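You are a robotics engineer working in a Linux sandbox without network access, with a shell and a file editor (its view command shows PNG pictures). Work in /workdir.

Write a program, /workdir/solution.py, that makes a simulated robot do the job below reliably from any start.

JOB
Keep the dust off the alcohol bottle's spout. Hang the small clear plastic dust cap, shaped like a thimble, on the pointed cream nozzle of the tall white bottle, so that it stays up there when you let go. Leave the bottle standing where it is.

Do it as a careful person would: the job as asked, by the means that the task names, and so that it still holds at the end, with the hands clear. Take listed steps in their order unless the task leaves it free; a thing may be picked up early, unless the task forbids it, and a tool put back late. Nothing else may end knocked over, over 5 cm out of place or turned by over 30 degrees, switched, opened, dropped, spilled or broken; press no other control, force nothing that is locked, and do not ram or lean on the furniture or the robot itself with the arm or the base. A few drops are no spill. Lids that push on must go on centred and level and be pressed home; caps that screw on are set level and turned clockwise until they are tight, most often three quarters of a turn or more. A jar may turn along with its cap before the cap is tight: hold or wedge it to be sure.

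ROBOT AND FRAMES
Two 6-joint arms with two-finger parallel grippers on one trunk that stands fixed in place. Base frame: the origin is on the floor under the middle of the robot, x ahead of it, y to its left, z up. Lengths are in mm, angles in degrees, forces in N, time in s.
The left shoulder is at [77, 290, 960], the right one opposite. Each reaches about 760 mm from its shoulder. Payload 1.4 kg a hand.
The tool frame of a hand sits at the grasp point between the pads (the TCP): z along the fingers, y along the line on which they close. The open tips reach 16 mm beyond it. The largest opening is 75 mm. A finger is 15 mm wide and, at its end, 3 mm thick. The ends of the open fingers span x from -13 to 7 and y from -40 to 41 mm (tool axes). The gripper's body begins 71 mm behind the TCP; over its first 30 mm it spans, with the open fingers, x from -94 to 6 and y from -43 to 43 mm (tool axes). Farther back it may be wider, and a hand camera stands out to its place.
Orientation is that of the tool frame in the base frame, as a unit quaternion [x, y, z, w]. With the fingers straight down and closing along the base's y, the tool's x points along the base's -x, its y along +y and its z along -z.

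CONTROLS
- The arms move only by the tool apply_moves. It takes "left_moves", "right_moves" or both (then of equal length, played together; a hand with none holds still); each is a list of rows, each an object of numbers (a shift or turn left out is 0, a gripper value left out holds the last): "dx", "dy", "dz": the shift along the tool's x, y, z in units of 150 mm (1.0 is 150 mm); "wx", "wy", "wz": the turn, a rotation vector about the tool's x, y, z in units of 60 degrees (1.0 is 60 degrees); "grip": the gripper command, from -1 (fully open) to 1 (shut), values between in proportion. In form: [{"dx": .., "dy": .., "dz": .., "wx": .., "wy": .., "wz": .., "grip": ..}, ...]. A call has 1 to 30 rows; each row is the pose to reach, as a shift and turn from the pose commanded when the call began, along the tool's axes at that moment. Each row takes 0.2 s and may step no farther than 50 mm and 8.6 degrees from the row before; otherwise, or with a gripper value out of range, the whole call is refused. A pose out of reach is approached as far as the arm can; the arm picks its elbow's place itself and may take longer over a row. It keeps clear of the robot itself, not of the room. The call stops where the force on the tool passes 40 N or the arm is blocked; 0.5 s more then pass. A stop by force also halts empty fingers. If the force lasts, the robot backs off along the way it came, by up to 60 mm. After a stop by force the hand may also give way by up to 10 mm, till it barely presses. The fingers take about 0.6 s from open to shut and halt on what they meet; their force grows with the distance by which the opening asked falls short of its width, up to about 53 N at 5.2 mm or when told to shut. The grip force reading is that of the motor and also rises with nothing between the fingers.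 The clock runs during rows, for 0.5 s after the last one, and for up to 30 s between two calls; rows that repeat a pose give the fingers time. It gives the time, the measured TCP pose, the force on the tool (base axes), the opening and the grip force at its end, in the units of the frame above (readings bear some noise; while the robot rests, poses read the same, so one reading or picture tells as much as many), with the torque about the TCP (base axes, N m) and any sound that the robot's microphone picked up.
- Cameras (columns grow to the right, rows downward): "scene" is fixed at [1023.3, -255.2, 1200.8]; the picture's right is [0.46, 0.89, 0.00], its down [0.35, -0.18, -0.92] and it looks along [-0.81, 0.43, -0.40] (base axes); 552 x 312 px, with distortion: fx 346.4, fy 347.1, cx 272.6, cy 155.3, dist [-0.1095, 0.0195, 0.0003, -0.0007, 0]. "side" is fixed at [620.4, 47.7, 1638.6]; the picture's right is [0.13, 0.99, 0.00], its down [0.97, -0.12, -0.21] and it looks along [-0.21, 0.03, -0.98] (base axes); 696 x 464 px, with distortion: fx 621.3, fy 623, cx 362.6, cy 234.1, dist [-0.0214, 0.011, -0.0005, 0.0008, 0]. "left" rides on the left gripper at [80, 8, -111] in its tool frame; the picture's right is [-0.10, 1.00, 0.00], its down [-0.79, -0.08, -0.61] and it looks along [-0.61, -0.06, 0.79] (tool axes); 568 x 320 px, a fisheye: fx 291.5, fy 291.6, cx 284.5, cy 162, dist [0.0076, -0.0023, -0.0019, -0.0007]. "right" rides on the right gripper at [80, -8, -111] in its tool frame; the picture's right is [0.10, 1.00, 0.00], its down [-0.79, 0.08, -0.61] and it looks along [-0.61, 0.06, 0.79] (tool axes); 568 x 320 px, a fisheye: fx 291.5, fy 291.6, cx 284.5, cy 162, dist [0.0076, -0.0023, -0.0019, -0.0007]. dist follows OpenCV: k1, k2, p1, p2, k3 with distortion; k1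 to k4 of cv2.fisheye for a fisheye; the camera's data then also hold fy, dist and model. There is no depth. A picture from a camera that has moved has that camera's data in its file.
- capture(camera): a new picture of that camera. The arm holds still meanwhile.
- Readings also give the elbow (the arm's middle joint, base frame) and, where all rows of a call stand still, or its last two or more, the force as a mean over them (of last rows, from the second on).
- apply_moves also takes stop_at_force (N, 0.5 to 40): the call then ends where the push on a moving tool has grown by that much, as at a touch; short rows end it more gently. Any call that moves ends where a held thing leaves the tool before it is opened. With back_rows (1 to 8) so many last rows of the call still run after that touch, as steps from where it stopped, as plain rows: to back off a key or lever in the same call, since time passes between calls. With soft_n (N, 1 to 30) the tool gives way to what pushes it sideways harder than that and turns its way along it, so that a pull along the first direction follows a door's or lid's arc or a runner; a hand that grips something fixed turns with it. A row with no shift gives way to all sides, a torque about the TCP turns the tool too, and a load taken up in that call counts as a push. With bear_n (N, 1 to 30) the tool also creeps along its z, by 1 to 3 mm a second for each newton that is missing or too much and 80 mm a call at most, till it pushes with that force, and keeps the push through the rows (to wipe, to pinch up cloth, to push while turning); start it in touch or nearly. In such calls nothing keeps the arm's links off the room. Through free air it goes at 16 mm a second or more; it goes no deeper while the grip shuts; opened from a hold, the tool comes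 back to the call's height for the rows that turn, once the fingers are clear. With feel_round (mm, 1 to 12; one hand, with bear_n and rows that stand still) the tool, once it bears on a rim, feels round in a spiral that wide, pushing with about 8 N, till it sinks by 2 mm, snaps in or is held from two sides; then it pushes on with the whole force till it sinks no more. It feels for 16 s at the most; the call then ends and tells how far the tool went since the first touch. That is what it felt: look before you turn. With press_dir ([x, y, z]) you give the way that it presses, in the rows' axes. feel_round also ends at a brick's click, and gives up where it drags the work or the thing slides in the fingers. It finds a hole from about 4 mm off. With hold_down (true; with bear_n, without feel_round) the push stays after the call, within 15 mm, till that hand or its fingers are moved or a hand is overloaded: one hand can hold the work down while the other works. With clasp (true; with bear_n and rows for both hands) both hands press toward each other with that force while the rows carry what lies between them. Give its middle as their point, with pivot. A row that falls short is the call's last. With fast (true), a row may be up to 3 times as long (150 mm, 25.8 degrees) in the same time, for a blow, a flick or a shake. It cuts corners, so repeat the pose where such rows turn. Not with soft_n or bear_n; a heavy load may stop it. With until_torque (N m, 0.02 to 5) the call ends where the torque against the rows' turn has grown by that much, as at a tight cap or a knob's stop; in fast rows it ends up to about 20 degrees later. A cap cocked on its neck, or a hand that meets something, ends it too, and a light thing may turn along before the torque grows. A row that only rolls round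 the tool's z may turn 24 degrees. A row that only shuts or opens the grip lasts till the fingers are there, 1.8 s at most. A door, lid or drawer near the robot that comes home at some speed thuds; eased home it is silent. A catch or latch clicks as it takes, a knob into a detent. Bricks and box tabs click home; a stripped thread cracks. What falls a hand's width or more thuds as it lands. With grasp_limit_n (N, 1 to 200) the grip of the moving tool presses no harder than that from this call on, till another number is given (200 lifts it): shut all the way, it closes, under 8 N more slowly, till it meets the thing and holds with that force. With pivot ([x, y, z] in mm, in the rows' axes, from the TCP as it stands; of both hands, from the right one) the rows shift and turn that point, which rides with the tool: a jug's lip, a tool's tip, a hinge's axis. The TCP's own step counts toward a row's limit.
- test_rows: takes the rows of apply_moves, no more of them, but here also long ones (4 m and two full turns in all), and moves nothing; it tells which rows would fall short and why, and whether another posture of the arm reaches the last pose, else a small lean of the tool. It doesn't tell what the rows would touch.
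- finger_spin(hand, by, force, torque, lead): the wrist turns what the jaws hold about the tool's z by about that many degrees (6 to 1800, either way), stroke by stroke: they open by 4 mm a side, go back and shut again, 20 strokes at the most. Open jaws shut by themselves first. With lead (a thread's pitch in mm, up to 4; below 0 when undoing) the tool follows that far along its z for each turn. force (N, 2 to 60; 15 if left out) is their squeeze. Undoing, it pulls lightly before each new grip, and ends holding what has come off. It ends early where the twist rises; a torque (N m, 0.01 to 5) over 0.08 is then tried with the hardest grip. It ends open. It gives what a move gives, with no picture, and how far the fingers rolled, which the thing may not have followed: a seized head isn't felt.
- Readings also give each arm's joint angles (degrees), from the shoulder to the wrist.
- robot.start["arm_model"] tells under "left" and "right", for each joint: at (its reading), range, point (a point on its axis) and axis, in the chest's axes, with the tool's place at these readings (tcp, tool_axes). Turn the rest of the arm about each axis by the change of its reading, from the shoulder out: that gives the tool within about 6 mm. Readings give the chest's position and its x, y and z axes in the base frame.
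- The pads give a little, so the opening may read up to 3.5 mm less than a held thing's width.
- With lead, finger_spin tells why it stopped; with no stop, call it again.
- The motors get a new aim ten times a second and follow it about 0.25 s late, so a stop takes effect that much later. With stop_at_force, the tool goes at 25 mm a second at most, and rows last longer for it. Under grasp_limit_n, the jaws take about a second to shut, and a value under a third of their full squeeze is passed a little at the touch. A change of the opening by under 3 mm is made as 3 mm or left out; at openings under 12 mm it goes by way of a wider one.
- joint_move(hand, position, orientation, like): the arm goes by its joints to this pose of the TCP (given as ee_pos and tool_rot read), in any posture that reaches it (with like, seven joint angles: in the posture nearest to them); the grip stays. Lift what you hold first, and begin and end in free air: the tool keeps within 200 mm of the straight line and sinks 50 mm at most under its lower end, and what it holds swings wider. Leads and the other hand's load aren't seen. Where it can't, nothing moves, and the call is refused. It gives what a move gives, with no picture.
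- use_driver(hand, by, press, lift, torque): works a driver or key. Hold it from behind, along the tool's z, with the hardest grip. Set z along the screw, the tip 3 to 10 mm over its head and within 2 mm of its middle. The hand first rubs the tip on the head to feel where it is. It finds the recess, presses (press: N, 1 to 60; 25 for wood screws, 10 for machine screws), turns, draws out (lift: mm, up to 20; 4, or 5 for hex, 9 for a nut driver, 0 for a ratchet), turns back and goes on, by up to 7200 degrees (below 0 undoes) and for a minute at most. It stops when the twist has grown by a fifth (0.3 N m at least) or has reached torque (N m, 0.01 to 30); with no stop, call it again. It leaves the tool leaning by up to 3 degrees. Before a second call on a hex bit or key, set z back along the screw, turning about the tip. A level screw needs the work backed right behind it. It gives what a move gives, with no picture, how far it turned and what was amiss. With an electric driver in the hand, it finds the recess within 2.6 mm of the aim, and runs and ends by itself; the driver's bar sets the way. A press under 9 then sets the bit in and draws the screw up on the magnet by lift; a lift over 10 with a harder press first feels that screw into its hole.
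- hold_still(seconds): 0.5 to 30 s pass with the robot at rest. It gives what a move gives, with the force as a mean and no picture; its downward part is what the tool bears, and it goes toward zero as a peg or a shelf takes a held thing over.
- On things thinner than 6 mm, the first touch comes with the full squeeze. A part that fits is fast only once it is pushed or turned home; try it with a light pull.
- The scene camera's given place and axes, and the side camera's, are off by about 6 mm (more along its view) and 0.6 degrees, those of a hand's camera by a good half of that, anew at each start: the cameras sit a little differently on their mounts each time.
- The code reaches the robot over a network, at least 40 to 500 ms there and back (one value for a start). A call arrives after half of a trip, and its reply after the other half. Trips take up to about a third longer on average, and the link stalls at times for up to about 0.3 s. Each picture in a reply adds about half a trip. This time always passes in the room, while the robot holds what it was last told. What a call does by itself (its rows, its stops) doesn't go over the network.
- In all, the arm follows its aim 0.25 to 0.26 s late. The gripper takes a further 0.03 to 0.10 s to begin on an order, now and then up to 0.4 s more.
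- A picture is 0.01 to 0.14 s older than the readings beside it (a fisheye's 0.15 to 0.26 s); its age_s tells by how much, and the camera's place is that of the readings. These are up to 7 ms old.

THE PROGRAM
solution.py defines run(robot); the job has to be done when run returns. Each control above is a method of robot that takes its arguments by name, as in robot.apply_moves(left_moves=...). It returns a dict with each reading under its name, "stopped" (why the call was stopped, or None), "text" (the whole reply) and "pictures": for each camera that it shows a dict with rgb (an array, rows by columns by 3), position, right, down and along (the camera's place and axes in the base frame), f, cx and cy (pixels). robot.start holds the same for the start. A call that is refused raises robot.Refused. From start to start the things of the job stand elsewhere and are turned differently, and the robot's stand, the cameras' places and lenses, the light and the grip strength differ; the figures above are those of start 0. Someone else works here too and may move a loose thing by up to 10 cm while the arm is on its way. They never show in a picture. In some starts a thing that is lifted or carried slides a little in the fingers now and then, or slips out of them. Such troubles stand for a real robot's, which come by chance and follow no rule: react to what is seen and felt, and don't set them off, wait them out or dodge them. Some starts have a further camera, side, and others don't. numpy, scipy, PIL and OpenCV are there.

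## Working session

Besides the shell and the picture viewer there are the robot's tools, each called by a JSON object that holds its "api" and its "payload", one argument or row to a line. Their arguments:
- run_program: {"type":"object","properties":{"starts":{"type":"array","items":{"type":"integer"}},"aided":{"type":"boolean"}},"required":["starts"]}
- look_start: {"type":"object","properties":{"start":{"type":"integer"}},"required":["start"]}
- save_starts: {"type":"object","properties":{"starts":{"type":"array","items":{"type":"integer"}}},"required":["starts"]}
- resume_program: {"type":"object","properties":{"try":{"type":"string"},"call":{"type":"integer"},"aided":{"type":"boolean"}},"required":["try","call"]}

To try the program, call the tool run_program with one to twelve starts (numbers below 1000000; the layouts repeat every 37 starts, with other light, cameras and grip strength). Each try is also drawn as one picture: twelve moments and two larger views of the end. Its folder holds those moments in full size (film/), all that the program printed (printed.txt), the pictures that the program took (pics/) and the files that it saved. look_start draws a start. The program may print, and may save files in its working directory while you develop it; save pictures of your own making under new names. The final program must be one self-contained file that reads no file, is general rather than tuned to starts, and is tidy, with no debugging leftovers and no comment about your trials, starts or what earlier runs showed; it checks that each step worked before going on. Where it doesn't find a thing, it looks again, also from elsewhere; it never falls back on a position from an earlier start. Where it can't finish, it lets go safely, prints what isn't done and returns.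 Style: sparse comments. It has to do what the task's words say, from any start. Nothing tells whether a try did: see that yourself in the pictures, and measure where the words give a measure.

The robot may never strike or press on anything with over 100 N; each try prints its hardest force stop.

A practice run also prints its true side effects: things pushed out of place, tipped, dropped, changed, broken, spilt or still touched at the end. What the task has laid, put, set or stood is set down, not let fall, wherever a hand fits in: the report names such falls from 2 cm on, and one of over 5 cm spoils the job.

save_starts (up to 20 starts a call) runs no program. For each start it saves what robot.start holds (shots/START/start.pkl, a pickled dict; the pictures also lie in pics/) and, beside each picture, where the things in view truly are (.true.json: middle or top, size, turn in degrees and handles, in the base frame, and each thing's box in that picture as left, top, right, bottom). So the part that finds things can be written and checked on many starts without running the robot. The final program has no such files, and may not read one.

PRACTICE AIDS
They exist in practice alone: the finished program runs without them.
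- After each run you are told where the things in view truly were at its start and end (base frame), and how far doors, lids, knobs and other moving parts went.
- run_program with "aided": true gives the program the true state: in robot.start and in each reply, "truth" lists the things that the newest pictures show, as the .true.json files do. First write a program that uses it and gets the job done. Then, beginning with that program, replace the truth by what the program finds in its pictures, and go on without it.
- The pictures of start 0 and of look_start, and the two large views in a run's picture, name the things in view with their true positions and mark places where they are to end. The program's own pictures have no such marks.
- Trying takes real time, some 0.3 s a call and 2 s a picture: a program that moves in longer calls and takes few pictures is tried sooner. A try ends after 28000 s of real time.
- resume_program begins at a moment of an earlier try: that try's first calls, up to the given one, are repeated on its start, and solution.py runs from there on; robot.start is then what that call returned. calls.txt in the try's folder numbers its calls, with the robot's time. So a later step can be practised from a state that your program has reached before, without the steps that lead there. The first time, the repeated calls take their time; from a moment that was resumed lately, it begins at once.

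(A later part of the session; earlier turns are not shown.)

```bash
cd /workdir; ls; wc -l src/*; cat src/00_head.py src/10_arm.py src/20_hand.py
```

```text
an1.py
build.sh
cam.py
crop2.py
crops.py
dev.py
exp1.py
exp2.py
exp3.py
exp4.py
exp5.py
exp6.py
exp7.py
hand2.py
kin.py
mont.py
pics
reach.py
runs
sh2.py
shots
show.py
solution.py
src
start0
summ.py
t_app.py
t_arm.py
t_far.py
t_near.py
t_plan.py
t_prof.py
t_rel.py
t_shape.py
tab.py
view
   12 src/00_head.py
   86 src/10_arm.py
   84 src/20_hand.py
  120 src/30_view.py
   42 src/35_fit.py
   73 src/40_find.py
  143 src/50_plan.py
  313 src/60_job.py
   54 src/90_dev.py
  927 total
"""Hang the clear dust cap on the nozzle of the alcohol bottle."""
from collections import namedtuple

import cv2
import numpy as np
from scipy import ndimage, optimize
from scipy.spatial.transform import Rotation

UP = np.array([0.0, 0.0, 1.0])
JOINTS = [0, 1, 3, 4, 5, 6]


# ---------------------------------------------------------------- kinematics

def unit(v):
    return v / np.linalg.norm(v, axis=-1, keepdims=True)


def turn(vector_deg):
    return Rotation.from_rotvec(vector_deg, degrees=True).as_matrix()


def level(heading):
    h = np.radians(heading)
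    return np.stack([np.cos(h), np.sin(h), 0 * h], -1)


def heading_of(v):
    return np.degrees(np.arctan2(v[..., 1], v[..., 0]))


def wrap(deg):
    return (deg + 180) % 360 - 180


def attitude(heading, tilt):
    """Tool axes with level jaws and the fingers swung from straight down toward the heading."""
    heading, tilt = np.broadcast_arrays(np.asarray(heading, float), np.radians(tilt))
    s, c = np.sin(tilt)[..., None], np.cos(tilt)[..., None]
    ahead = level(heading)
    return np.stack([-c * ahead - s * UP, level(heading + 90), s * ahead - c * UP], -1)


class Arm:
    """Kinematics of one arm: a base turn, three parallel pitch joints, wrist yaw and roll."""

    def __init__(self, start, side):
        model = start["arm_model"][side]
        chest, origin = np.array(start["chest axes"]).T, np.array(start["chest position"])
        self.at = np.array(model["at"])[JOINTS]
        self.limits = np.array(model["range"])[JOINTS]
        self.points = np.array(model["point"])[JOINTS] @ chest.T + origin
        self.axes = unit(np.array(model["axis"])[JOINTS] @ chest.T)
        self.tcp = chest @ model["tcp"] + origin
        self.tool = Rotation.from_matrix(chest @ np.array(model["tool_axes"]).T).as_matrix()
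        self.base = self.points[0] * [1, 1, 0]
        wrist = self.points[5] + self.axes[5] * ((self.points[4] - self.points[5]) @ self.axes[5])
        self.wrist = (wrist - self.tcp) @ self.tool
        self.heading = heading_of(wrist - self.base)
        chain = np.vstack([self.points[1:4], wrist]) - self.base
        chain = chain @ level(self.heading) - 1j * chain[:, 2]
        self.shoulder, self.links = chain[0], np.diff(chain)
        self.yaw, self.roll = self._wrist_angles(self.heading, self.tool)[1:]

    @staticmethod
    def _wrist_angles(heading, R):
        normal, z = level(heading + 90), R[..., 2]
        pitch = np.sum(z * level(heading), -1) - 1j * z[..., 2]
        yaw = np.degrees(np.arcsin(np.clip(np.sum(z * normal, -1), -1, 1)))
        roll = np.degrees(np.arctan2(np.sum(R[..., 0] * normal, -1), np.sum(R[..., 1] * normal, -1)))
        return pitch / np.abs(pitch), yaw, roll

    def joints(self, p, R):
        """Joint angles for tool poses, and how many degrees each stays inside the limits."""
        w = p + R @ self.wrist - self.base
        heading = heading_of(w)
        pitch, yaw, roll = self._wrist_angles(heading, R)
        l1, l2, l3 = np.abs(self.links)
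        span = np.hypot(w[..., 0], w[..., 1]) - 1j * w[..., 2] - l3 * pitch - self.shoulder
        bend = np.arccos(np.clip((np.abs(span) ** 2 - l1 ** 2 - l2 ** 2) / (2 * l1 * l2), -1, 1))
        upper = span / (l1 + l2 * np.exp(1j * bend))
        swing = [np.angle(a / b, deg=True) for a, b in zip((upper, upper * np.exp(1j * bend), pitch), self.links)]
        yaw_sign = np.sign(np.cross(self.axes[4], self.tool[:, 2]) @ self.axes[1])
        q = self.at + wrap(np.stack([
            np.sign(self.axes[0, 2]) * (heading - self.heading),
            swing[0], swing[1] - swing[0], swing[2] - swing[1],
            yaw_sign * (yaw - self.yaw),
            np.sign(self.axes[5] @ self.tool[:, 2]) * (roll - self.roll)], -1))
        q[..., 5] = wrap(q[..., 5])
        room = np.minimum(q - self.limits[:, 0], self.limits[:, 1] - q).min(-1)
        return q, np.minimum(room, np.degrees(bend) - 12)

    def pose(self, q):
        p, R = self.tcp, self.tool
        for j in range(5, -1, -1):
            r = turn(self.axes[j] * (q[j] - self.at[j]))
            p, R = self.points[j] + r @ (p - self.points[j]), r @ R
        return p, R


# ---------------------------------------------------------------- motion

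# A fading shake of the command frees the joints from their friction, so they rest on the aim.
SHAKE = np.outer([1.6, -1.5, 1.4, -1.3, 1.2, -1.1, 1.0, -0.9, 0.8, -0.7, 0.5, 0],
                 [0.35, 1.0, -0.8, -0.55, 0.5, 0.35])
FULL_OPENING, OPENING = 75.0, 48.0


class Trouble(Exception):
    """A step did not work out."""


class Hand:
    def __init__(self, robot, side):
        self.robot, self.side = robot, side
        self.arm = Arm(robot.start, side)
        self._read(robot.start)
        self.aim = self.p, self.R
        self.sag = np.zeros(3)

    def _read(self, reply):
        self.p = np.array(reply[self.side + "_ee_pos"])
        self.R = Rotation.from_quat(reply[self.side + "_tool_rot"]).as_matrix()
        self.q = np.array(reply[self.side + "_joint angles"])[JOINTS]
        self.width = reply[self.side + "_width"]

    def play(self, poses, opening=None, **options):
        path = [self.aim]
        for p, R in poses:
            p0, R0 = path[-1]
            w = Rotation.from_matrix(R @ R0.T).as_rotvec(degrees=True)
            n = int(max(np.linalg.norm(p - p0) / 48, np.linalg.norm(w) / 8.2)) + 1
            path += [(p0 + (p - p0) * k / n, turn(w * k / n) @ R0) for k in range(1, n + 1)]
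        for first in range(1, len(path), 30):
            p0, R0 = self.aim
            rows = []
            for p, R in path[first:first + 30]:
                step = np.r_[(p - p0) @ R0 / 150, Rotation.from_matrix(R0.T @ R).as_rotvec(degrees=True) / 60]
                rows.append(dict(zip(("dx", "dy", "dz", "wx", "wy", "wz"), step.tolist())))
                if opening is not None:
                    rows[-1]["grip"] = float(1 - 2 * opening / FULL_OPENING)
            reply = self.robot.apply_moves(**{self.side + "_moves": rows}, **options)
            self._read(reply)
            self.aim = p, R
            if reply["stopped"]:
                self.aim = self.p, self.R
                raise Trouble(f"the {self.side} hand stopped: {reply['stopped']}")

    def grip(self, opening, rows=4, **options):
        self.play([self.aim] * rows, opening, **options)

    def _line(self, p, R, step):
        p0, R0 = self.aim
        w = Rotation.from_matrix(R @ R0.T).as_rotvec(degrees=True)
        n = int(max(np.linalg.norm(p - p0) / step, np.linalg.norm(w) / 5)) + 1
        return [(p0 + (p - p0) * k / n, turn(w * k / n) @ R0) for k in range(1, n + 1)]

    def move(self, p, R=None, step=20, opening=None):
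        self.play(self._line(p + self.sag, self.aim[1] if R is None else R, step), opening)

    def settle(self, p, R, tolerance=2.0, step=12, opening=None):
        """Go straight to a pose and come to rest on it precisely."""
        for _ in range(3):
            q = self.arm.joints(p + self.sag, R)[0]
            self.play(self._line(p + self.sag, R, step) + [self.arm.pose(q + dq) for dq in SHAKE], opening)
            miss = p - self.p
            self.sag = np.clip(self.sag + 0.6 * miss, -8, 8)
            if np.linalg.norm(miss) < tolerance:
                break

    def arc(self, start, goal):
        """The poses on the way between two others when the joints turn evenly."""
        q0, q1 = self.arm.joints(*start)[0], self.arm.joints(*goal)[0]
        n = int(max(np.abs(q1 - q0).max() / 7, np.linalg.norm(goal[0] - start[0]) / 28)) + 2
        steps = np.arange(1, n + 1) / n
        return [self.arm.pose(q0 + (q1 - q0) * k) for k in (1 - np.cos(np.pi * steps)) / 4 + steps / 2]

    def raised(self, p, R, height):
        """The pose brought up to a height, and drawn in as far as the reach demands."""
        inward = unit((self.arm.base - p) * [1, 1, 0])
        places = np.r_[p[:2], max(p[2], height)] + np.arange(0, 200, 10)[:, None] * inward
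        return places[np.argmax(np.minimum(self.arm.joints(places, R)[1], 4))], R
```

```bash
cd /workdir; cat src/30_view.py src/35_fit.py src/40_find.py
```

```text
# ---------------------------------------------------------------- pictures

Pose = namedtuple("Pose", "origin axis score")


def blur(image, sigma):
    return cv2.GaussianBlur(image, (0, 0), sigma)


def sample(image, uv):
    flat = np.float32(uv).reshape(-1, uv.shape[-2], 2)
    return cv2.remap(image, flat, None, cv2.INTER_LINEAR).reshape(uv.shape[:-1] + image.shape[2:])


class View:
    """A picture with its camera, and a field that holds the direction and clarity of its edges."""

    def __init__(self, picture):
        self.origin = np.array(picture["position"], float)
        u, _, vt = np.linalg.svd(np.array([picture[k] for k in ("right", "down", "along")], float))
        self.axes = u @ vt
        self.focal = np.array([picture["f"], picture.get("fy", picture["f"])])
        self.centre = np.array([picture["cx"], picture["cy"]])
        self.lens = np.r_[picture.get("dist", []), np.zeros(5)]
        self.fisheye = picture.get("model") == "fisheye"
        self.colour = smooth = blur(np.float32(picture["rgb"]) / 128, 0.6)
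        self.size = np.array(smooth.shape[1::-1])
        light = smooth.min(-1)
        self.white = np.median(smooth[light >= np.percentile(light, 88)], 0)
        dx, dy = (cv2.Scharr(smooth, -1, i, 1 - i) / 32 for i in (1, 0))
        self.energy = blur((dx * dx + dy * dy).sum(-1), 0.6)
        field = blur(np.dstack([(dx * dx - dy * dy).sum(-1), 2 * (dx * dy).sum(-1)]), 0.6)
        floor = 4 * np.percentile(self.energy, 25) + 1e-5
        self.edges = field / (0.5 * self.energy + 0.5 * blur(self.energy, 2.0) + floor)[..., None]
        self._softened = {}

    def softened(self, sigma):
        if sigma not in self._softened:
            self._softened[sigma] = blur(self.edges, sigma)
        return self._softened[sigma]

    def _distort(self, a, b):
        k, r2 = self.lens, a * a + b * b
        if self.fisheye:
            r = np.sqrt(r2) + 1e-9
            t = np.arctan(r)
            t2 = t * t
            g = t * (1 + t2 * (k[0] + t2 * (k[1] + t2 * (k[2] + t2 * k[3])))) / r
            return np.stack([a * g, b * g], -1)
        r2 = np.minimum(r2, 2)
        g = 1 + r2 * (k[0] + r2 * (k[1] + r2 * k[4]))
        return np.stack([a * g + 2 * k[2] * a * b + k[3] * (r2 + 2 * a * a),
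                         b * g + 2 * k[3] * a * b + k[2] * (r2 + 2 * b * b)], -1)

    def project(self, points):
        c = (points - self.origin) @ self.axes.T
        depth = np.maximum(c[..., 2], 1.0)
        return self._distort(c[..., 0] / depth, c[..., 1] / depth) * self.focal + self.centre

    def on_level(self, uv, height):
        """Where the rays through these pixels meet a level plane."""
        seen = (uv - self.centre) / self.focal
        ab = seen
        for _ in range(25):
            ab = ab + seen - self._distort(ab[..., 0], ab[..., 1])
        rays = ab @ self.axes[:2] + self.axes[2]
        return self.origin + rays * ((height - self.origin[2]) / np.minimum(rays[..., 2:], -1e-3))

    def shows(self, points, margin=0):
        uv = self.project(points)
        return np.all((uv >= margin) & (uv <= self.size - 1 - margin), -1)


class Shape:
    """A body of revolution: walls (height and radius at both ends) and rings (height, radius, half arc)."""

    def __init__(self, walls, rings, spacing):
        rows = []
        for h0, r0, h1, r1 in walls:
            n = int(np.ceil((h1 - h0) / spacing))
            for k in (np.arange(n) + 0.5) / n:
                rows += [(h0 + k * (h1 - h0), r0 + k * (r1 - r0), (r1 - r0) / (h1 - h0), side, 0, (h1 - h0) / n)
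                         for side in (-1, 1)]
        for h, r, arc in rings:
            length = 2 * np.radians(arc) * r
            n = int(np.ceil(length / spacing))
            rows += [(h, r, 0, 0, np.radians(arc) * (2 * k - 1), length / n) for k in (np.arange(n) + 0.5) / n]
        self.h, self.r, self.slope, self.side, self.angle, self.length = np.array(rows).T

    def outline(self, view, origin, axis):
        """Pixels along the outline, and the piece of line that each stands for, as a complex number."""
        origin, axis = origin[..., None, :], axis[..., None, :]
        eye = view.origin - origin
        along = np.sum(eye * axis, -1)
        front = eye - along[..., None] * axis
        distance = np.linalg.norm(front, axis=-1) + 1e-6
        front = front / distance[..., None]
        across = np.cross(axis, front)
        graze = (self.r + self.slope * (along - self.h)) / distance
        angle = np.where(self.side, self.side * np.arccos(np.clip(graze, -1, 1)), self.angle)
        c, s = np.cos(angle)[..., None], np.sin(angle)[..., None]
        radial = c * front + s * across
        points = origin + self.h[:, None] * axis + self.r[:, None] * radial
        tangent = np.where(self.side[:, None], axis + self.slope[:, None] * radial, c * across - s * front)
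        uv = view.project(points)
        piece = (view.project(points + 0.1 * tangent) - uv) @ [10, 10j]
        return uv, piece * self.length * ((self.side == 0) | (np.abs(graze) < 1))

    def pattern(self, view, origin, axis):
        """Pixels along the outline, and the weighted edge field that is expected there."""
        uv, piece = self.outline(view, origin, axis)
        length = np.abs(piece) + 1e-9
        expected = -piece ** 2 / length / length.sum(-1, keepdims=True)
        return uv, np.stack([expected.real, expected.imag], -1)

    def match(self, view, origin, axis, edges=None):
        uv, expected = self.pattern(view, origin, axis)
        return np.sum(sample(view.edges if edges is None else edges, uv) * expected, (-1, -2))

    def fit(self, view, origin, axis, shift, lean):
        """The pose near a guess that suits the picture best; shift (mm) and lean (degrees) say how near."""
        ray = unit(origin - view.origin)
        right = unit(np.cross(view.axes[1], ray))
        moves = np.array([right, np.cross(ray, right), ray]) * np.broadcast_to(shift, 3)[:, None]
        leans = np.linalg.svd(axis[None])[2][1:] * np.radians(lean)
        pixels = np.linalg.norm(moves[0]) * view.focal[0] / np.linalg.norm(origin - view.origin)
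        noise = np.random.default_rng(0)
        tries = noise.normal(size=(int(np.clip(25 * pixels ** 2, 400, 6000)), 5)) * [1, 1, 0.7, 0.6, 0.6]
        for softness in (2.0, 1.6, 1.2, 0.9, 0.7, 0.5, 0.3, 0.1, 0.1, 0.1):
            origins, axes = origin + tries[:, :3] @ moves, unit(axis + tries[:, 3:] @ leans)
            scores = self.match(view, origins, axes, view.softened(softness))
            order = np.argsort(0.004 * np.sum(tries ** 2, 1) - scores)[:24]
            best = tries[order]
            steps = best[noise.integers(24, size=(2, 300))]
            tries = np.vstack([best, best[noise.integers(12, size=300)] + 0.6 * (steps[0] - steps[1])
                               + noise.normal(size=(300, 5)) * 0.03 * softness])
        return Pose(origins[order[0]], axes[order[0]], scores[order[0]])

    def search(self, view, placings, region):
        """The best pose in each tile of the picture; placings lists the heights and axes to try."""
        found, edges = [], view.softened(1.2)
        heights, axes = np.array([p[0] for p in placings]), np.array([p[1] for p in placings])
        tile = np.mgrid[-8:8:1.6, -8:8:1.6].reshape(2, -1).T
        pixels = np.mgrid[8:view.size[0]:16, 8:view.size[1]:16].reshape(2, -1).T
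        places = view.on_level(pixels[:, None], heights[:, None])
        inside = region(places[:, 0])
        for pixel, origins in zip(pixels[inside], places[inside]):
            uv, expected = self.pattern(view, origins, axes)
            scores = np.einsum("tpnc,pnc->tp", sample(edges, uv + tile[:, None, None]), expected)
            t, p = np.unravel_index(scores.argmax(), scores.shape)
            found.append(Pose(view.on_level(pixel + tile[t], heights[p]), axes[p], scores[t, p]))
        return found


CAP_LENGTH, CAP_RADIUS = 34.0, 10.6
CAP = Shape([(-16, 9.83, 16, 10.75)], [(-16.75, 9.8, 180), (16.83, 10.6, 180)], 2.0)
NECK = [(-30, 19.3, -24, 18.1), (-24, 18.1, -20, 14.9), (-20, 14.9, -16, 12.1), (-13, 12.1, -2, 12.1), (4, 6.55, 25, 2.3)]
NECK_RINGS = [(-14, 11.9, 70), (-1.05, 11.4, 60), (0, 7.35, 70), (27, 2.1, 60)]
NOZZLE = Shape([(-42, 19.5, -30, 19.3)] + NECK, NECK_RINGS, 1.5)
BOTTLE = Shape([(-107, 19.5, -30, 19.5)] + NECK, [(-109, 19, 80)] + NECK_RINGS, 3.0)


# ---------------------------------------------------------------- finding

BENCH = 750.0
COLLAR = BENCH + 112
CAP_COLOUR, CAP_OPACITY = np.array([0.45, 0.59, 0.73]), 0.35
FLOOR_PLAN = np.stack(np.meshgrid(np.arange(330, 800, 5.0), np.arange(-400, 400, 5.0), BENCH, indexing="ij"), -1)[:, :, 0]


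def on_bench(p):
    return (p[..., 0] > 330) & (p[..., 0] < 830) & (np.abs(p[..., 1]) < 450)


def foremost(poses, count):
    best = []
    for pose in sorted(poses, key=lambda p: -p.score):
        if len(best) < count and all(np.linalg.norm(pose.origin - b.origin) > 15 for b in best):
            best.append(pose)
    return best


def tint(view, pose):
    """From -1 to 1: how well the inside of the outline looks like its surroundings seen through the cap."""
    ray = unit(pose.origin - view.origin)
    across = unit(np.cross(pose.axis, ray))
    along = np.cross(ray, across)
    angle = np.linspace(0, 2 * np.pi, 24, endpoint=False)[:, None]
    half = abs(pose.axis @ along) * CAP_LENGTH / 2 + abs(pose.axis @ ray) * CAP_RADIUS
    square = np.clip(1.3 * np.cos(angle), -1, 1) * across, np.clip(1.3 * np.sin(angle), -1, 1) * along
    inner, outer = (sample(view.colour, view.project(pose.origin + square[0] * (CAP_RADIUS + d) + square[1] * (half + d)))
                    for d in (-5, 4))

    def agreement(expected):
        r, g, b = np.log((inner + 0.1) / (expected + 0.1)).T
        return np.exp(-((r + g + b) / 0.45) ** 2 - ((b - r) / 0.07) ** 2 - ((g - (r + b) / 2) / 0.04) ** 2)

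    return np.mean(agreement(outer + CAP_OPACITY * (CAP_COLOUR * view.white - outer)) - agreement(outer))


def caps_in(view, region=on_bench, count=6):
    placings = [(BENCH + 15, level(h)) for h in np.arange(0, 180, 15.0)] + [(BENCH + 21, -UP)]
    rough = foremost(CAP.search(view, placings, region), 60)
    caps = []
    for guess in foremost([p._replace(score=p.score + 0.5 * tint(view, p)) for p in rough], count):
        first = CAP.fit(view, guess.origin, guess.axis, [2.5, 2.5, 14], 7)
        pose = max((CAP.fit(view, first.origin, way * first.axis, [1, 1, 6], 3) for way in (1, -1)), key=lambda p: p.score)
        caps.append(pose._replace(score=pose.score + 0.5 * tint(view, pose)))
    return foremost(caps, count)


def resting(pose, view=None):
    """The cap's pose set straight on the bench; with a view, along that camera's line of sight."""
    stands = abs(pose.axis[2]) > 0.7
    height = BENCH + (CAP_LENGTH / 2 if stands else CAP_RADIUS)
    origin = view.on_level(view.project(pose.origin), height) if view else np.r_[pose.origin[:2], height]
    return Pose(origin, unit(pose.axis * ([0, 0, 1] if stands else [1, 1, 0])), pose.score)


def bottle_in(view):
    guesses = foremost(BOTTLE.search(view, [(COLLAR, UP)], on_bench), 4)
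    fits = [BOTTLE.fit(view, g.origin, UP, [3, 3, 20], 2) for g in guesses]
    return max(fits, key=lambda p: p.score, default=None)


def bare_bench(view):
    """The cells of the floor plan where the picture shows the plain white bench top."""
    uv = view.project(FLOOR_PLAN)
    shade = np.log((sample(view.colour, uv) + 0.1) / (view.white + 0.1))
    plain = sample(blur(view.energy, 1.0), uv) < 1.2e-3
    labels, count = ndimage.label(ndimage.binary_opening(
        plain & (shade.mean(-1) > -0.3) & (np.ptp(shade, axis=-1) < 0.1) & view.shows(FLOOR_PLAN), iterations=2))
    return labels == 1 + np.argmax(np.bincount(labels.ravel(), minlength=2)[1:])
```

```bash
cd /workdir; cat src/50_plan.py src/60_job.py src/90_dev.py
```

```text
# ---------------------------------------------------------------- planning

Plan = namedtuple("Plan", "merit hand p R")
NOZZLE_LENGTH = 26.0
DROOP = 12 * UP  # the hand hangs about this much lower than it reads
GRASP = np.array([0.0, 0.0, 8.0])
CAMERA = np.array([80.0, 0.0, -111.0])
KNUCKLES = np.array([-80.0, 0.0, -62.0])
HAND_BALLS = np.array([[0, 0, 8, 18], [-44, 0, -100, 55], [-44, 0, -160, 45], [-44, 0, -220, 55],
                       [80, 0, -115, 22], [40, 0, -150, 14]]
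                      + [[x, side * y, z, r] for side in (-1, 1) for x, y, z, r in
                         ((-3, 24, 8, 8), (-14, 32, -22, 14), (-30, 36, -50, 20), (-70, 34, -66, 22))], float)
LAY, STAND, HANG = 0, 2, 4


def bottle_gap(points, bottle):
    offset = points - bottle
    across = np.hypot(offset[..., 0], offset[..., 1])
    return np.minimum(np.hypot(across, np.maximum(offset[..., 2] + 30, 0)) - 20,
                      np.hypot(across, np.maximum(offset[..., 2] - 20, 0)) - 12)


def hand_gap(p, R, bottle):
    balls = p[..., None, :] + HAND_BALLS[:, :3] @ np.swapaxes(R, -1, -2)
    return (bottle_gap(balls, bottle) - HAND_BALLS[:, 3]).min(-1)


def reach(hand, p, R):
    """Below 0 where the arm cannot take a pose, 1 where it does so with room to spare."""
    return np.minimum((hand.arm.joints(p + DROOP, R)[1] - 2) / 14, 1)


def lead_in(p, R, height):
    """The place this high on the slanting way down to p."""
    return p + height * (UP - R[..., 2] * [1, 1, 0])


def ease(hand, p, R, bottle):
    """Like reach, for a pose at the bench and the way down to it, with the room left beside the bottle."""
    return np.minimum.reduce([np.minimum(reach(hand, q, R), (hand_gap(q, R, bottle) - 8) / 45)
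                              for q in (p, lead_in(p, R, 55))])


def best_plan(hand, merit, p, R):
    k = np.unravel_index(np.argmax(merit), merit.shape)
    return Plan(merit[k], hand, np.broadcast_to(p, merit.shape + (3,))[k], np.broadcast_to(R, merit.shape + (3, 3))[k])


def worth(room, cost):
    """Merit of an option: between 0 and 1 where there is room for it, else negative."""
    return np.where(room > 0, room * np.exp(-cost), room - 10)


def upright_tilt(axis):
    """The tilt of the tool at which a cap, held with this axis, has its mouth down."""
    return np.degrees(np.arctan2(axis[..., 0], axis[..., 2]))


def grasp_place(cap, R):
    """The TCP for a grasp: a little above the middle and toward the closed end."""
    return cap.origin + 2 * UP - 4 * cap.axis * [1, 1, 0] + 2 * UP * abs(cap.axis[..., 2:]) - R @ GRASP


def plan_look(hand, target, bottle):
    turns, tilts, distances = np.meshgrid(np.arange(-45, 46, 15), np.arange(12, 50, 6), [220, 260, 310])
    headings = heading_of(target - hand.arm.base) + turns
    R, ray = attitude(headings, tilts), attitude(headings, tilts + 20)[..., 2]
    p = target - distances[..., None] * ray - R @ CAMERA
    sight = np.min([bottle_gap(target - d * ray, bottle) for d in (40, 80, 120, 160)], 0) / 25
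    room = np.minimum.reduce([reach(hand, p, R), (hand_gap(p, R, bottle) - 20) / 40, np.maximum(sight, 0.1)])
    return best_plan(hand, worth(room, tilts / 60 + abs(turns) / 150 + (distances - 220) / 150), p, R)


def plan_hang(hand, centre, upright, bottle):
    turns, tilts = np.meshgrid(np.arange(-30, 31, 10), np.arange(38, 66, 2))
    R = attitude(heading_of(bottle - hand.arm.base) + turns, tilts)
    p = bottle + (NOZZLE_LENGTH + CAP_LENGTH / 2 + 10) * UP - R @ centre
    skew = abs(tilts - upright)
    room = np.where(skew < 12, reach(hand, p, R), -1)
    return best_plan(hand, worth(room, (skew / 9) ** 2 + abs(turns) / 100 + abs(tilts - 45) / 40), p, R)


def plan_set_down(hand, hands, centre, axis, tilt, bottle, clearance):
    """A free spot for the held cap, from which it is easy to pick up for the next step."""
    spots = FLOOR_PLAN[::3, ::3][clearance[::3, ::3] > 25][:, None]
    if not len(spots):
        return Plan(-np.inf, hand, None, None)
    R = attitude(np.arange(-180, 180, 7.5), tilt)
    axes = R @ axis
    stands = axes[0, 2] < -0.7
    cap = Pose(spots + (CAP_LENGTH / 2 if stands else CAP_RADIUS) * UP, -UP if stands else axes, 0)
    p = cap.origin - R @ centre
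    onward = []
    for other in hands:
        R_next = attitude(heading_of(spots - other.arm.base if stands else axes), 46)
        room = ease(other, grasp_place(cap, R_next), R_next, bottle)
        hangs = max(plan_hang(other, GRASP, t, bottle).merit for t in (45, 54))
        onward.append(np.minimum(room, 2 * hangs) if stands else np.maximum(room, 0.05))

    def free(points):
        cells = np.moveaxis((points - FLOOR_PLAN[0, 0])[..., :2] / 5, -1, 0)
        return ndimage.map_coordinates(clearance, cells, order=1)

    room = np.minimum(np.minimum(ease(hand, p, R, bottle), np.max(onward, 0)), (free(spots) - 20) / 60)
    if tilt < 0:
        room = np.minimum(room, (free(p + R @ KNUCKLES) - 10) / 50)
    return best_plan(hand, worth(room, np.linalg.norm(p - hand.p, axis=-1) / 1500), p, R)


def plan_put(hand, hands, centre, axis, bottle, clearance):
    """What to do with the held cap: hang it, or else stand it up, or else lay it down the better way round."""
    upright = upright_tilt(axis)
    plan = plan_hang(hand, centre, upright, bottle)
    if plan.merit > 0:
        return HANG, plan
    if -56 < upright < 62:
        plan = plan_set_down(hand, hands, centre, axis, np.clip(upright, -38, 52), bottle, clearance)
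        if plan.merit > 0:
            return STAND, plan
    tilts = np.clip(wrap(upright + np.array([-90, 90])), -28, 48)
    tilt = tilts[np.argmin(np.abs((attitude(0, tilts) @ axis)[:, 2]))]
    return LAY, plan_set_down(hand, hands, centre, axis, tilt, bottle, clearance)


def plan_pick(hand, hands, cap, bottle, clearance):
    """The grasp that leaves the least to do."""
    stands = abs(cap.axis[2]) > 0.7
    turns = np.arange(-60, 61, 10.0)
    plans = []
    for tilt in (45, 49, 53) if stands else (46, 42, 38, 25, 10):
        for way in (0,) if stands else (0, 180):
            headings = heading_of(cap.origin - hand.arm.base) + turns if stands else np.array([heading_of(cap.axis) + way])
            R = attitude(headings, tilt)
            p = grasp_place(cap, R)
            cost = abs(tilt - 45) / 40 + (abs(turns) / 100 if stands else 0)
            plan = best_plan(hand, worth(ease(hand, p, R, bottle), cost), p, R)
            if plan.merit > 0:
                step, put = plan_put(hand, hands, (cap.origin - plan.p) @ plan.R, cap.axis @ plan.R, bottle, clearance)
                plan = plan._replace(merit=step + np.sqrt(plan.merit * put.merit) if put.merit > 0 else -1)
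            plans.append(plan)
    return max(plans, key=lambda plan: plan.merit)


# ---------------------------------------------------------------- the job

class Job:
    def __init__(self, robot):
        self.robot = robot
        self.hands = [Hand(robot, side) for side in ("right", "left")]
        self.hand = self.hands[0]
        self.cameras = [name for name in ("side", "scene") if name in robot.start["pictures"]]
        self.bare = np.zeros(FLOOR_PLAN.shape[:2], bool)
        self.bottle = None  # the middle of the collar's top
        self.cap = None  # the cap's pose on the bench
        self.held = None  # the cap's pose in the tool frame
        self.rejected = []
        self.maybe_hung = False
        self.misses = 0

    def view(self, camera=None):
        camera = camera or self.hand.side
        return View(self.robot.capture(camera=camera)["pictures"][camera])

    # ---- getting about

    def route(self, hand, goal):
        """Straight on where that keeps clear of the bottle and the bench, else over the top."""
        def lowest(p, R):
            return (p[2] + HAND_BALLS[:, :3] @ R[2] - HAND_BALLS[:, 3]).min()

        def gap(p, R):
            return np.inf if self.bottle is None else hand_gap(p - DROOP, R, self.bottle)

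        up, over = hand.raised(*hand.aim, COLLAR + 100), hand.raised(*goal, COLLAR + 100)
        room = min(45, gap(*hand.aim) - 3, gap(*goal) - 3)
        floor = min(BENCH + 70, lowest(*hand.aim) - 5, lowest(*goal) - 5)
        for stops in ([], [over], [up], [up, over]):
            stops = [hand.aim, *stops, goal]
            path = [pose for a, b in zip(stops, stops[1:]) for pose in hand.arc(a, b)]
            if all(gap(*pose) >= room and lowest(*pose) >= floor for pose in path):
                break
        return path

    def park(self, hand):
        outward = np.sign(hand.arm.base[1]) * 15.0
        p = hand.arm.base + 250 * level(outward) + (BENCH + 280) * UP
        if np.linalg.norm(hand.aim[0] - p) > 20:
            hand.play(self.route(hand, (p, attitude(outward, 10))))

    def travel(self, hand, p, R):
        for other in self.hands:
            if other is not hand:
                self.park(other)
        self.hand = hand
        hand.play(self.route(hand, (p + hand.sag, R)), None if self.held else OPENING)

    # ---- looking for things

    def surveys(self):
        """Views of the whole bench from the hands."""
        for hand, heading in zip(self.hands * 2, (35.0, -20.0, 5.0, -45.0)):
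            if hand is self.hand or not self.held:
                self.travel(hand, hand.arm.base + 300 * level(heading) + (BENCH + 250) * UP, attitude(heading, 30))
                yield self.view()

    def spot_bottle(self, view):
        pose = bottle_in(view)
        if pose and pose.score > 0.66:
            foot = view.on_level(view.project(pose.origin - 109 * pose.axis), COLLAR - 109)
            self.bottle = np.r_[(pose.origin[:2] + foot[:2]) / 2, COLLAR]
            return True
        return False

    def find_bottle(self, insist=False):
        """Refresh the bottle's place; an arm may hide it from the fixed cameras, so the last place can stand."""
        if any(self.spot_bottle(self.view(name)) for name in self.cameras):
            return
        if (insist or self.bottle is None) and not any(self.spot_bottle(view) for view in self.surveys()):
            raise Trouble("the bottle is not to be seen")

    def inspect(self, place):
        """Look at a place from close by; keeps the cap's pose if it is thereabouts."""
        plans = [plan_look(hand, place, self.bottle) for hand in self.hands]
        again = any(np.linalg.norm(place - old) < 40 for old in self.rejected)
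        plan = max(plans, key=lambda plan: plan.merit + 0.4 * ((plan.hand is self.hand) != again))
        if plan.merit > 0:
            self.travel(plan.hand, plan.p, plan.R)
            view = self.view()
            self.bare |= bare_bench(view)
            caps = caps_in(view, lambda p: np.linalg.norm(p - place, axis=-1) < 160)
            if caps and caps[0].score > 0.95:
                self.cap = resting(caps[0])
                return True
        self.rejected.append(place)
        return False

    def try_sightings(self, views, count):
        sightings = []
        for view in views:
            self.bare |= bare_bench(view)
            sightings += [resting(pose, view) for pose in caps_in(view)]
        sightings = [pose._replace(score=pose.score - 0.25 * sum(
            np.linalg.norm(pose.origin - old) < 40 for old in self.rejected)) for pose in sightings]
        for _ in range(count):
            best = max(sightings, key=lambda pose: pose.score, default=None)
            if best is None or best.score < 0.6:
                break
            if self.inspect(best.origin):
                return True
            sightings = [pose for pose in sightings if np.linalg.norm(pose.origin - best.origin) > 50]
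        return False

    def find_cap(self):
        for hand in self.hands:
            if hand.p[2] < COLLAR + 110:
                self.park(hand)
        if not (self.try_sightings([self.view(name) for name in self.cameras], 2)
                or self.try_sightings(list(self.surveys()), 3)):
            raise Trouble("the cap is not to be seen")

    # ---- handling the cap

    def clearance(self):
        return 5 * ndimage.distance_transform_edt(ndimage.binary_closing(self.bare, iterations=3))

    def track(self, cap):
        pose = CAP.fit(self.view(), cap.origin, cap.axis, [5, 5, 1.5], 4)
        if pose.score < 0.55:
            raise Trouble("lost sight of the cap")
        return pose

    def pick(self):
        """Take the cap, unless it turns out to lie otherwise than thought."""
        known, self.cap = self.cap, None
        self.bare |= np.linalg.norm(FLOOR_PLAN - known.origin, axis=-1) < 42
        plans = [plan_pick(hand, self.hands, known, self.bottle, self.clearance()) for hand in self.hands]
        merit, hand, p, R = max(plans, key=lambda plan: plan.merit + 0.1 * (plan.hand is self.hand))
        if merit < 0:
            raise Trouble("the cap is out of reach")
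        self.travel(hand, lead_in(p, R, 62), R)
        caps = caps_in(self.view(), lambda q: np.linalg.norm(q - known.origin, axis=-1) < 110, 3)
        if not caps or caps[0].score < 0.85:
            raise Trouble("the cap is not where it was")
        cap = caps[0]
        if cap.axis @ known.axis < 0.94 or np.linalg.norm(resting(cap).origin - known.origin) > 30:
            self.cap = resting(cap)
            return
        for height in (22, 0, 0):
            aligned = turn(np.clip(np.degrees(np.cross(known.axis, cap.axis)), -12, 12) * 0.8) @ R
            if hand.arm.joints(grasp_place(cap, aligned), aligned)[1] < 4:
                aligned = R
            hand.settle(lead_in(grasp_place(cap, aligned), aligned, height), aligned)
            cap = self.track(cap)
            if np.linalg.norm(grasp_place(cap, hand.R) - hand.p) < 3.5:
                break
        self.held = Pose((cap.origin - hand.p) @ hand.R * [1, 0, 1], unit(cap.axis @ hand.R * [1, 0, 1]), 0)
        hand.grip(0, 6, grasp_limit_n=12)
        self.check_grip()
        hand.move(lead_in(hand.p, hand.R, 55))
        self.check_grip()

    def check_grip(self):
        if not 15 < self.hand.width < 25:
            raise Trouble("the cap is not in the hand")

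    def see_held(self, view):
        """Where the held cap is now; it may have slid in the fingers."""
        self.check_grip()
        hand = self.hand
        origin, axis = hand.p + hand.R @ self.held.origin, hand.R @ self.held.axis
        pose = CAP.fit(view, origin, axis, [2, 1, 0.5], 1.5)
        slid = CAP.fit(view, origin, axis, [1.5, 7, 6], 10)
        if slid.score > max(pose.score + 0.1, 0.6):
            pose = slid
        if pose.score > 0.5:
            self.held = Pose((pose.origin - hand.p) @ hand.R, pose.axis @ hand.R, pose.score)
            return pose
        return Pose(origin, axis, pose.score)

    def let_go(self, away):
        hand = self.hand
        hand.play([(hand.p + hand.sag, hand.aim[1])] * 2)
        self.held = None
        hand.grip(OPENING)
        hand.move(hand.p + away, step=12)

    def set_down(self, plan):
        hand = self.hand
        self.travel(hand, plan.p + 65 * UP, plan.R)
        hand.settle(plan.p + 30 * UP, plan.R)
        self.check_grip()
        hand.move(plan.p + 4 * UP, step=4)
        for depth in (4, 12, 20):
            before = hand.p[2]
            hand.move(plan.p - depth * UP, step=4)
            if before - hand.p[2] < 3:
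                break
        self.cap = resting(Pose(hand.p + hand.R @ self.held.origin, hand.R @ self.held.axis, 0))
        self.let_go(45 * UP - 25 * hand.R[:, 2])

    def see_nozzle(self, view, origin, axis, shift):
        pose = NOZZLE.fit(view, origin, axis, shift, 4)
        if pose.score < 0.55:
            raise Trouble("lost sight of the nozzle")
        return pose

    def face_nozzle(self, hand, R, mouth):
        """Stand off the nozzle and find it in the hand's camera."""
        back = unit(-R[:, 2] * [1, 1, 0])
        for insist in (False, True):
            self.travel(hand, self.bottle + 75 * back + 58 * UP - R @ mouth, R)
            view = self.view()
            pose = max((NOZZLE.fit(view, self.bottle + DROOP, UP, shift, 4) for shift in ([9, 9, 14], [22, 12, 30])),
                       key=lambda pose: pose.score)
            if pose.score > 0.62:
                self.bottle = np.r_[pose.origin[:2], COLLAR]
                return view, pose
            if not insist:
                self.find_bottle(insist=True)
        raise Trouble("the nozzle is not where it was")

    def hang(self, R):
        hand = self.hand
        back = unit(-R[:, 2] * [1, 1, 0])

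        def mouth():
            return self.held.origin + CAP_LENGTH / 2 * self.held.axis

        def measure():
            """The nozzle, and the offset of the cap's mouth from its axis and above the collar."""
            view = self.view()
            self.see_held(view)
            pose = self.see_nozzle(view, nozzle.origin, nozzle.axis, [4, 4, 5])
            offset = hand.p + hand.R @ mouth() - pose.origin
            return pose, offset - (offset @ up) * up, offset @ up

        self.maybe_hung = True
        view, nozzle = self.face_nozzle(hand, R, mouth())
        self.see_held(view)
        if (R @ self.held.axis)[2] > -0.92:
            raise Trouble("the cap has turned in the fingers")
        up = unit(UP + nozzle.axis)
        bias = back * (0, 4, -4)[self.misses % 3]
        hand.settle(nozzle.origin + (NOZZLE_LENGTH + 15) * up + 22 * back - R @ mouth(), R)
        nozzle, aside, height = measure()
        for _ in range(4):
            hand.settle(nozzle.origin + (NOZZLE_LENGTH + 9) * up + bias - R @ mouth(), R)
            nozzle, aside, height = measure()
            if np.linalg.norm(aside - bias) < 2.8:
                break
        else:
            raise Trouble("the cap does not come to rest over the nozzle")
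        for _ in range(5):
            before = height
            hand.move(hand.aim[0] - hand.sag - np.clip(height + 2, 8, 21) * up, step=3)
            nozzle, aside, height = measure()
            if height < 4 or before - height < 3 or np.linalg.norm(aside) > 11:
                break
        if height > 12 or np.linalg.norm(aside) > 11:
            self.misses += 1
            raise Trouble("the cap did not go onto the nozzle")
        self.let_go(45 * back + 14 * UP)

    def is_hung(self):
        plan = max((plan_hang(hand, GRASP, 45, self.bottle) for hand in self.hands),
                   key=lambda plan: plan.merit + (plan.hand is self.hand))
        view, nozzle = self.face_nozzle(plan.hand, plan.R, GRASP + 25 * (-UP @ plan.R))
        cap = CAP.fit(view, nozzle.origin + CAP_LENGTH / 2 * nozzle.axis, -nozzle.axis, [1.2, 0.8, 1.2], 3)
        return cap.score + 0.5 * tint(view, cap) > 0.55

    def step(self):
        """Take the job one step further; tells whether it is done."""
        self.find_bottle()
        if self.held:
            self.see_held(self.view())
            step, plan = plan_put(self.hand, self.hands, *self.held[:2], self.bottle, self.clearance())
            if plan.merit < 0:
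                raise Trouble("there is no place within reach for the cap")
            if step == HANG:
                self.hang(plan.R)
            else:
                self.set_down(plan)
        elif self.maybe_hung:
            if self.is_hung():
                return True
            self.maybe_hung = False
        elif self.cap:
            self.pick()
        else:
            self.find_cap()
        return False

    def recover(self):
        hand = self.hand
        if not 15 < hand.width < 25:
            self.held = None
        if not self.held:
            hand.grip(OPENING)
        if hand.p[2] < COLLAR + 100:
            hand.move(hand.raised(hand.p + 55 * UP, hand.aim[1], 0)[0], step=10)


def run(robot):
    job = Job(robot)
    for _ in range(30):
        try:
            if job.step():
                print("The cap is on the nozzle.")
                break
        except Trouble as trouble:
            print(f"Trying again: {trouble}.")
            job.recover()
    for hand in job.hands:
        job.park(hand)


# ---- development wrapper
import pickle, traceback, time
np.set_printoptions(precision=1, suppress=True, linewidth=200)
LOG = []; OUT = None; STACK = []; TRUTH = {}; CLOCK = [0]
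def say(*a): print('%5.0f' % CLOCK[0], '  ' * len(STACK), *a, file=OUT, flush=True)
def fmt(x):
    if isinstance(x, Pose): return f'Pose({x.origin} {x.axis.round(2).tolist()} {x.score:.2f})'
    if isinstance(x, Plan): return f'Plan({x.merit:.2f} {x.hand.side} {x.p} h{wrap(heading_of(x.R[:,1])-90):.0f} t{np.degrees(np.arctan2(-x.R[2,0],-x.R[2,2])):.0f})' if x.R is not None else 'noplan'
    if isinstance(x, (list, tuple)): return ' '.join(fmt(y) for y in x[:3])
    if isinstance(x, View): return 'view'
    return str(x)
def spy(owner, name, quiet=False):
    f = owner[name] if isinstance(owner, dict) else getattr(owner, name)
    def g(*a, **k):
        if not quiet: say(name, fmt([x for x in a if isinstance(x, (Plan,))])); 
        STACK.append(name)
        try: r = f(*a, **k)
        except Trouble as e:
            if not getattr(e, 'told', 0): say('TROUBLE', e); e.told = 1
            raise
        finally: STACK.pop()
        if r is not None:
            say(name, '=', fmt(r))
            if LOG and name in ('track', 'see_held', 'see_nozzle', 'caps_in', 'face_nozzle', 'is_hung'):
                LOG[-1]['fits'].append((name, [tuple(x) for x in (r if isinstance(r, list) else [r] if isinstance(r, Pose) else r[1:] if isinstance(r, tuple) else [])]))
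        return r
    owner.__setitem__(name, g) if isinstance(owner, dict) else setattr(owner, name, g)
for n in ('find_cap', 'inspect', 'pick', 'set_down', 'hang', 'is_hung', 'recover'): spy(Job, n)
for n in ('track', 'see_held', 'see_nozzle', 'face_nozzle'): spy(Job, n, True)
for n in ('caps_in', 'bottle_in'): spy(globals(), n, True)
class Tap:
    def __init__(s, r): s.r = r; s.last = r.start
    def __getattr__(s, k): return getattr(s.r, k)
    def apply_moves(s, **k):
        r = s.r.apply_moves(**k); s.last = r; CLOCK[0] = r.get('time_s', 0)
        odd = [l for l in r['text'].split('\n') if any(w in l for w in ('short', 'sound', 'thud', 'left the', 'stopped', 'heard', 'click'))]
        if odd: say('!!', ' | '.join(odd)[:300])
        return r
    def capture(s, camera):
        r = s.r.capture(camera=camera); T = {t['name']: t for t in r.get('truth') or []}
        c, b = T.get('clear dust cap'), T.get('alcohol bottle cap')
        pose = {k: v for k, v in s.last.items() if k.startswith(camera + '_')}
        say(f'[{len(LOG)} {camera}]', pose.get(camera + '_ee_pos', ''), pose.get(camera + '_width', ''), 'T cap', c and (c['centre'], c['tilt'], c['yaw']), 'bot', b and b['centre'])
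        LOG.append(dict(cam=camera, pic=r['pictures'][camera], cap=c, bot=b, stack=list(STACK), pose=pose, fits=[]))
        return r
run_plain = run
def run(robot):
    global OUT
    OUT = open('trace.txt', 'w')
    try: run_plain(Tap(robot))
    except Exception: traceback.print_exc(file=OUT); print('CRASH', traceback.format_exc()[-300:])
    pickle.dump(LOG, open('log.pkl', 'wb'))
```

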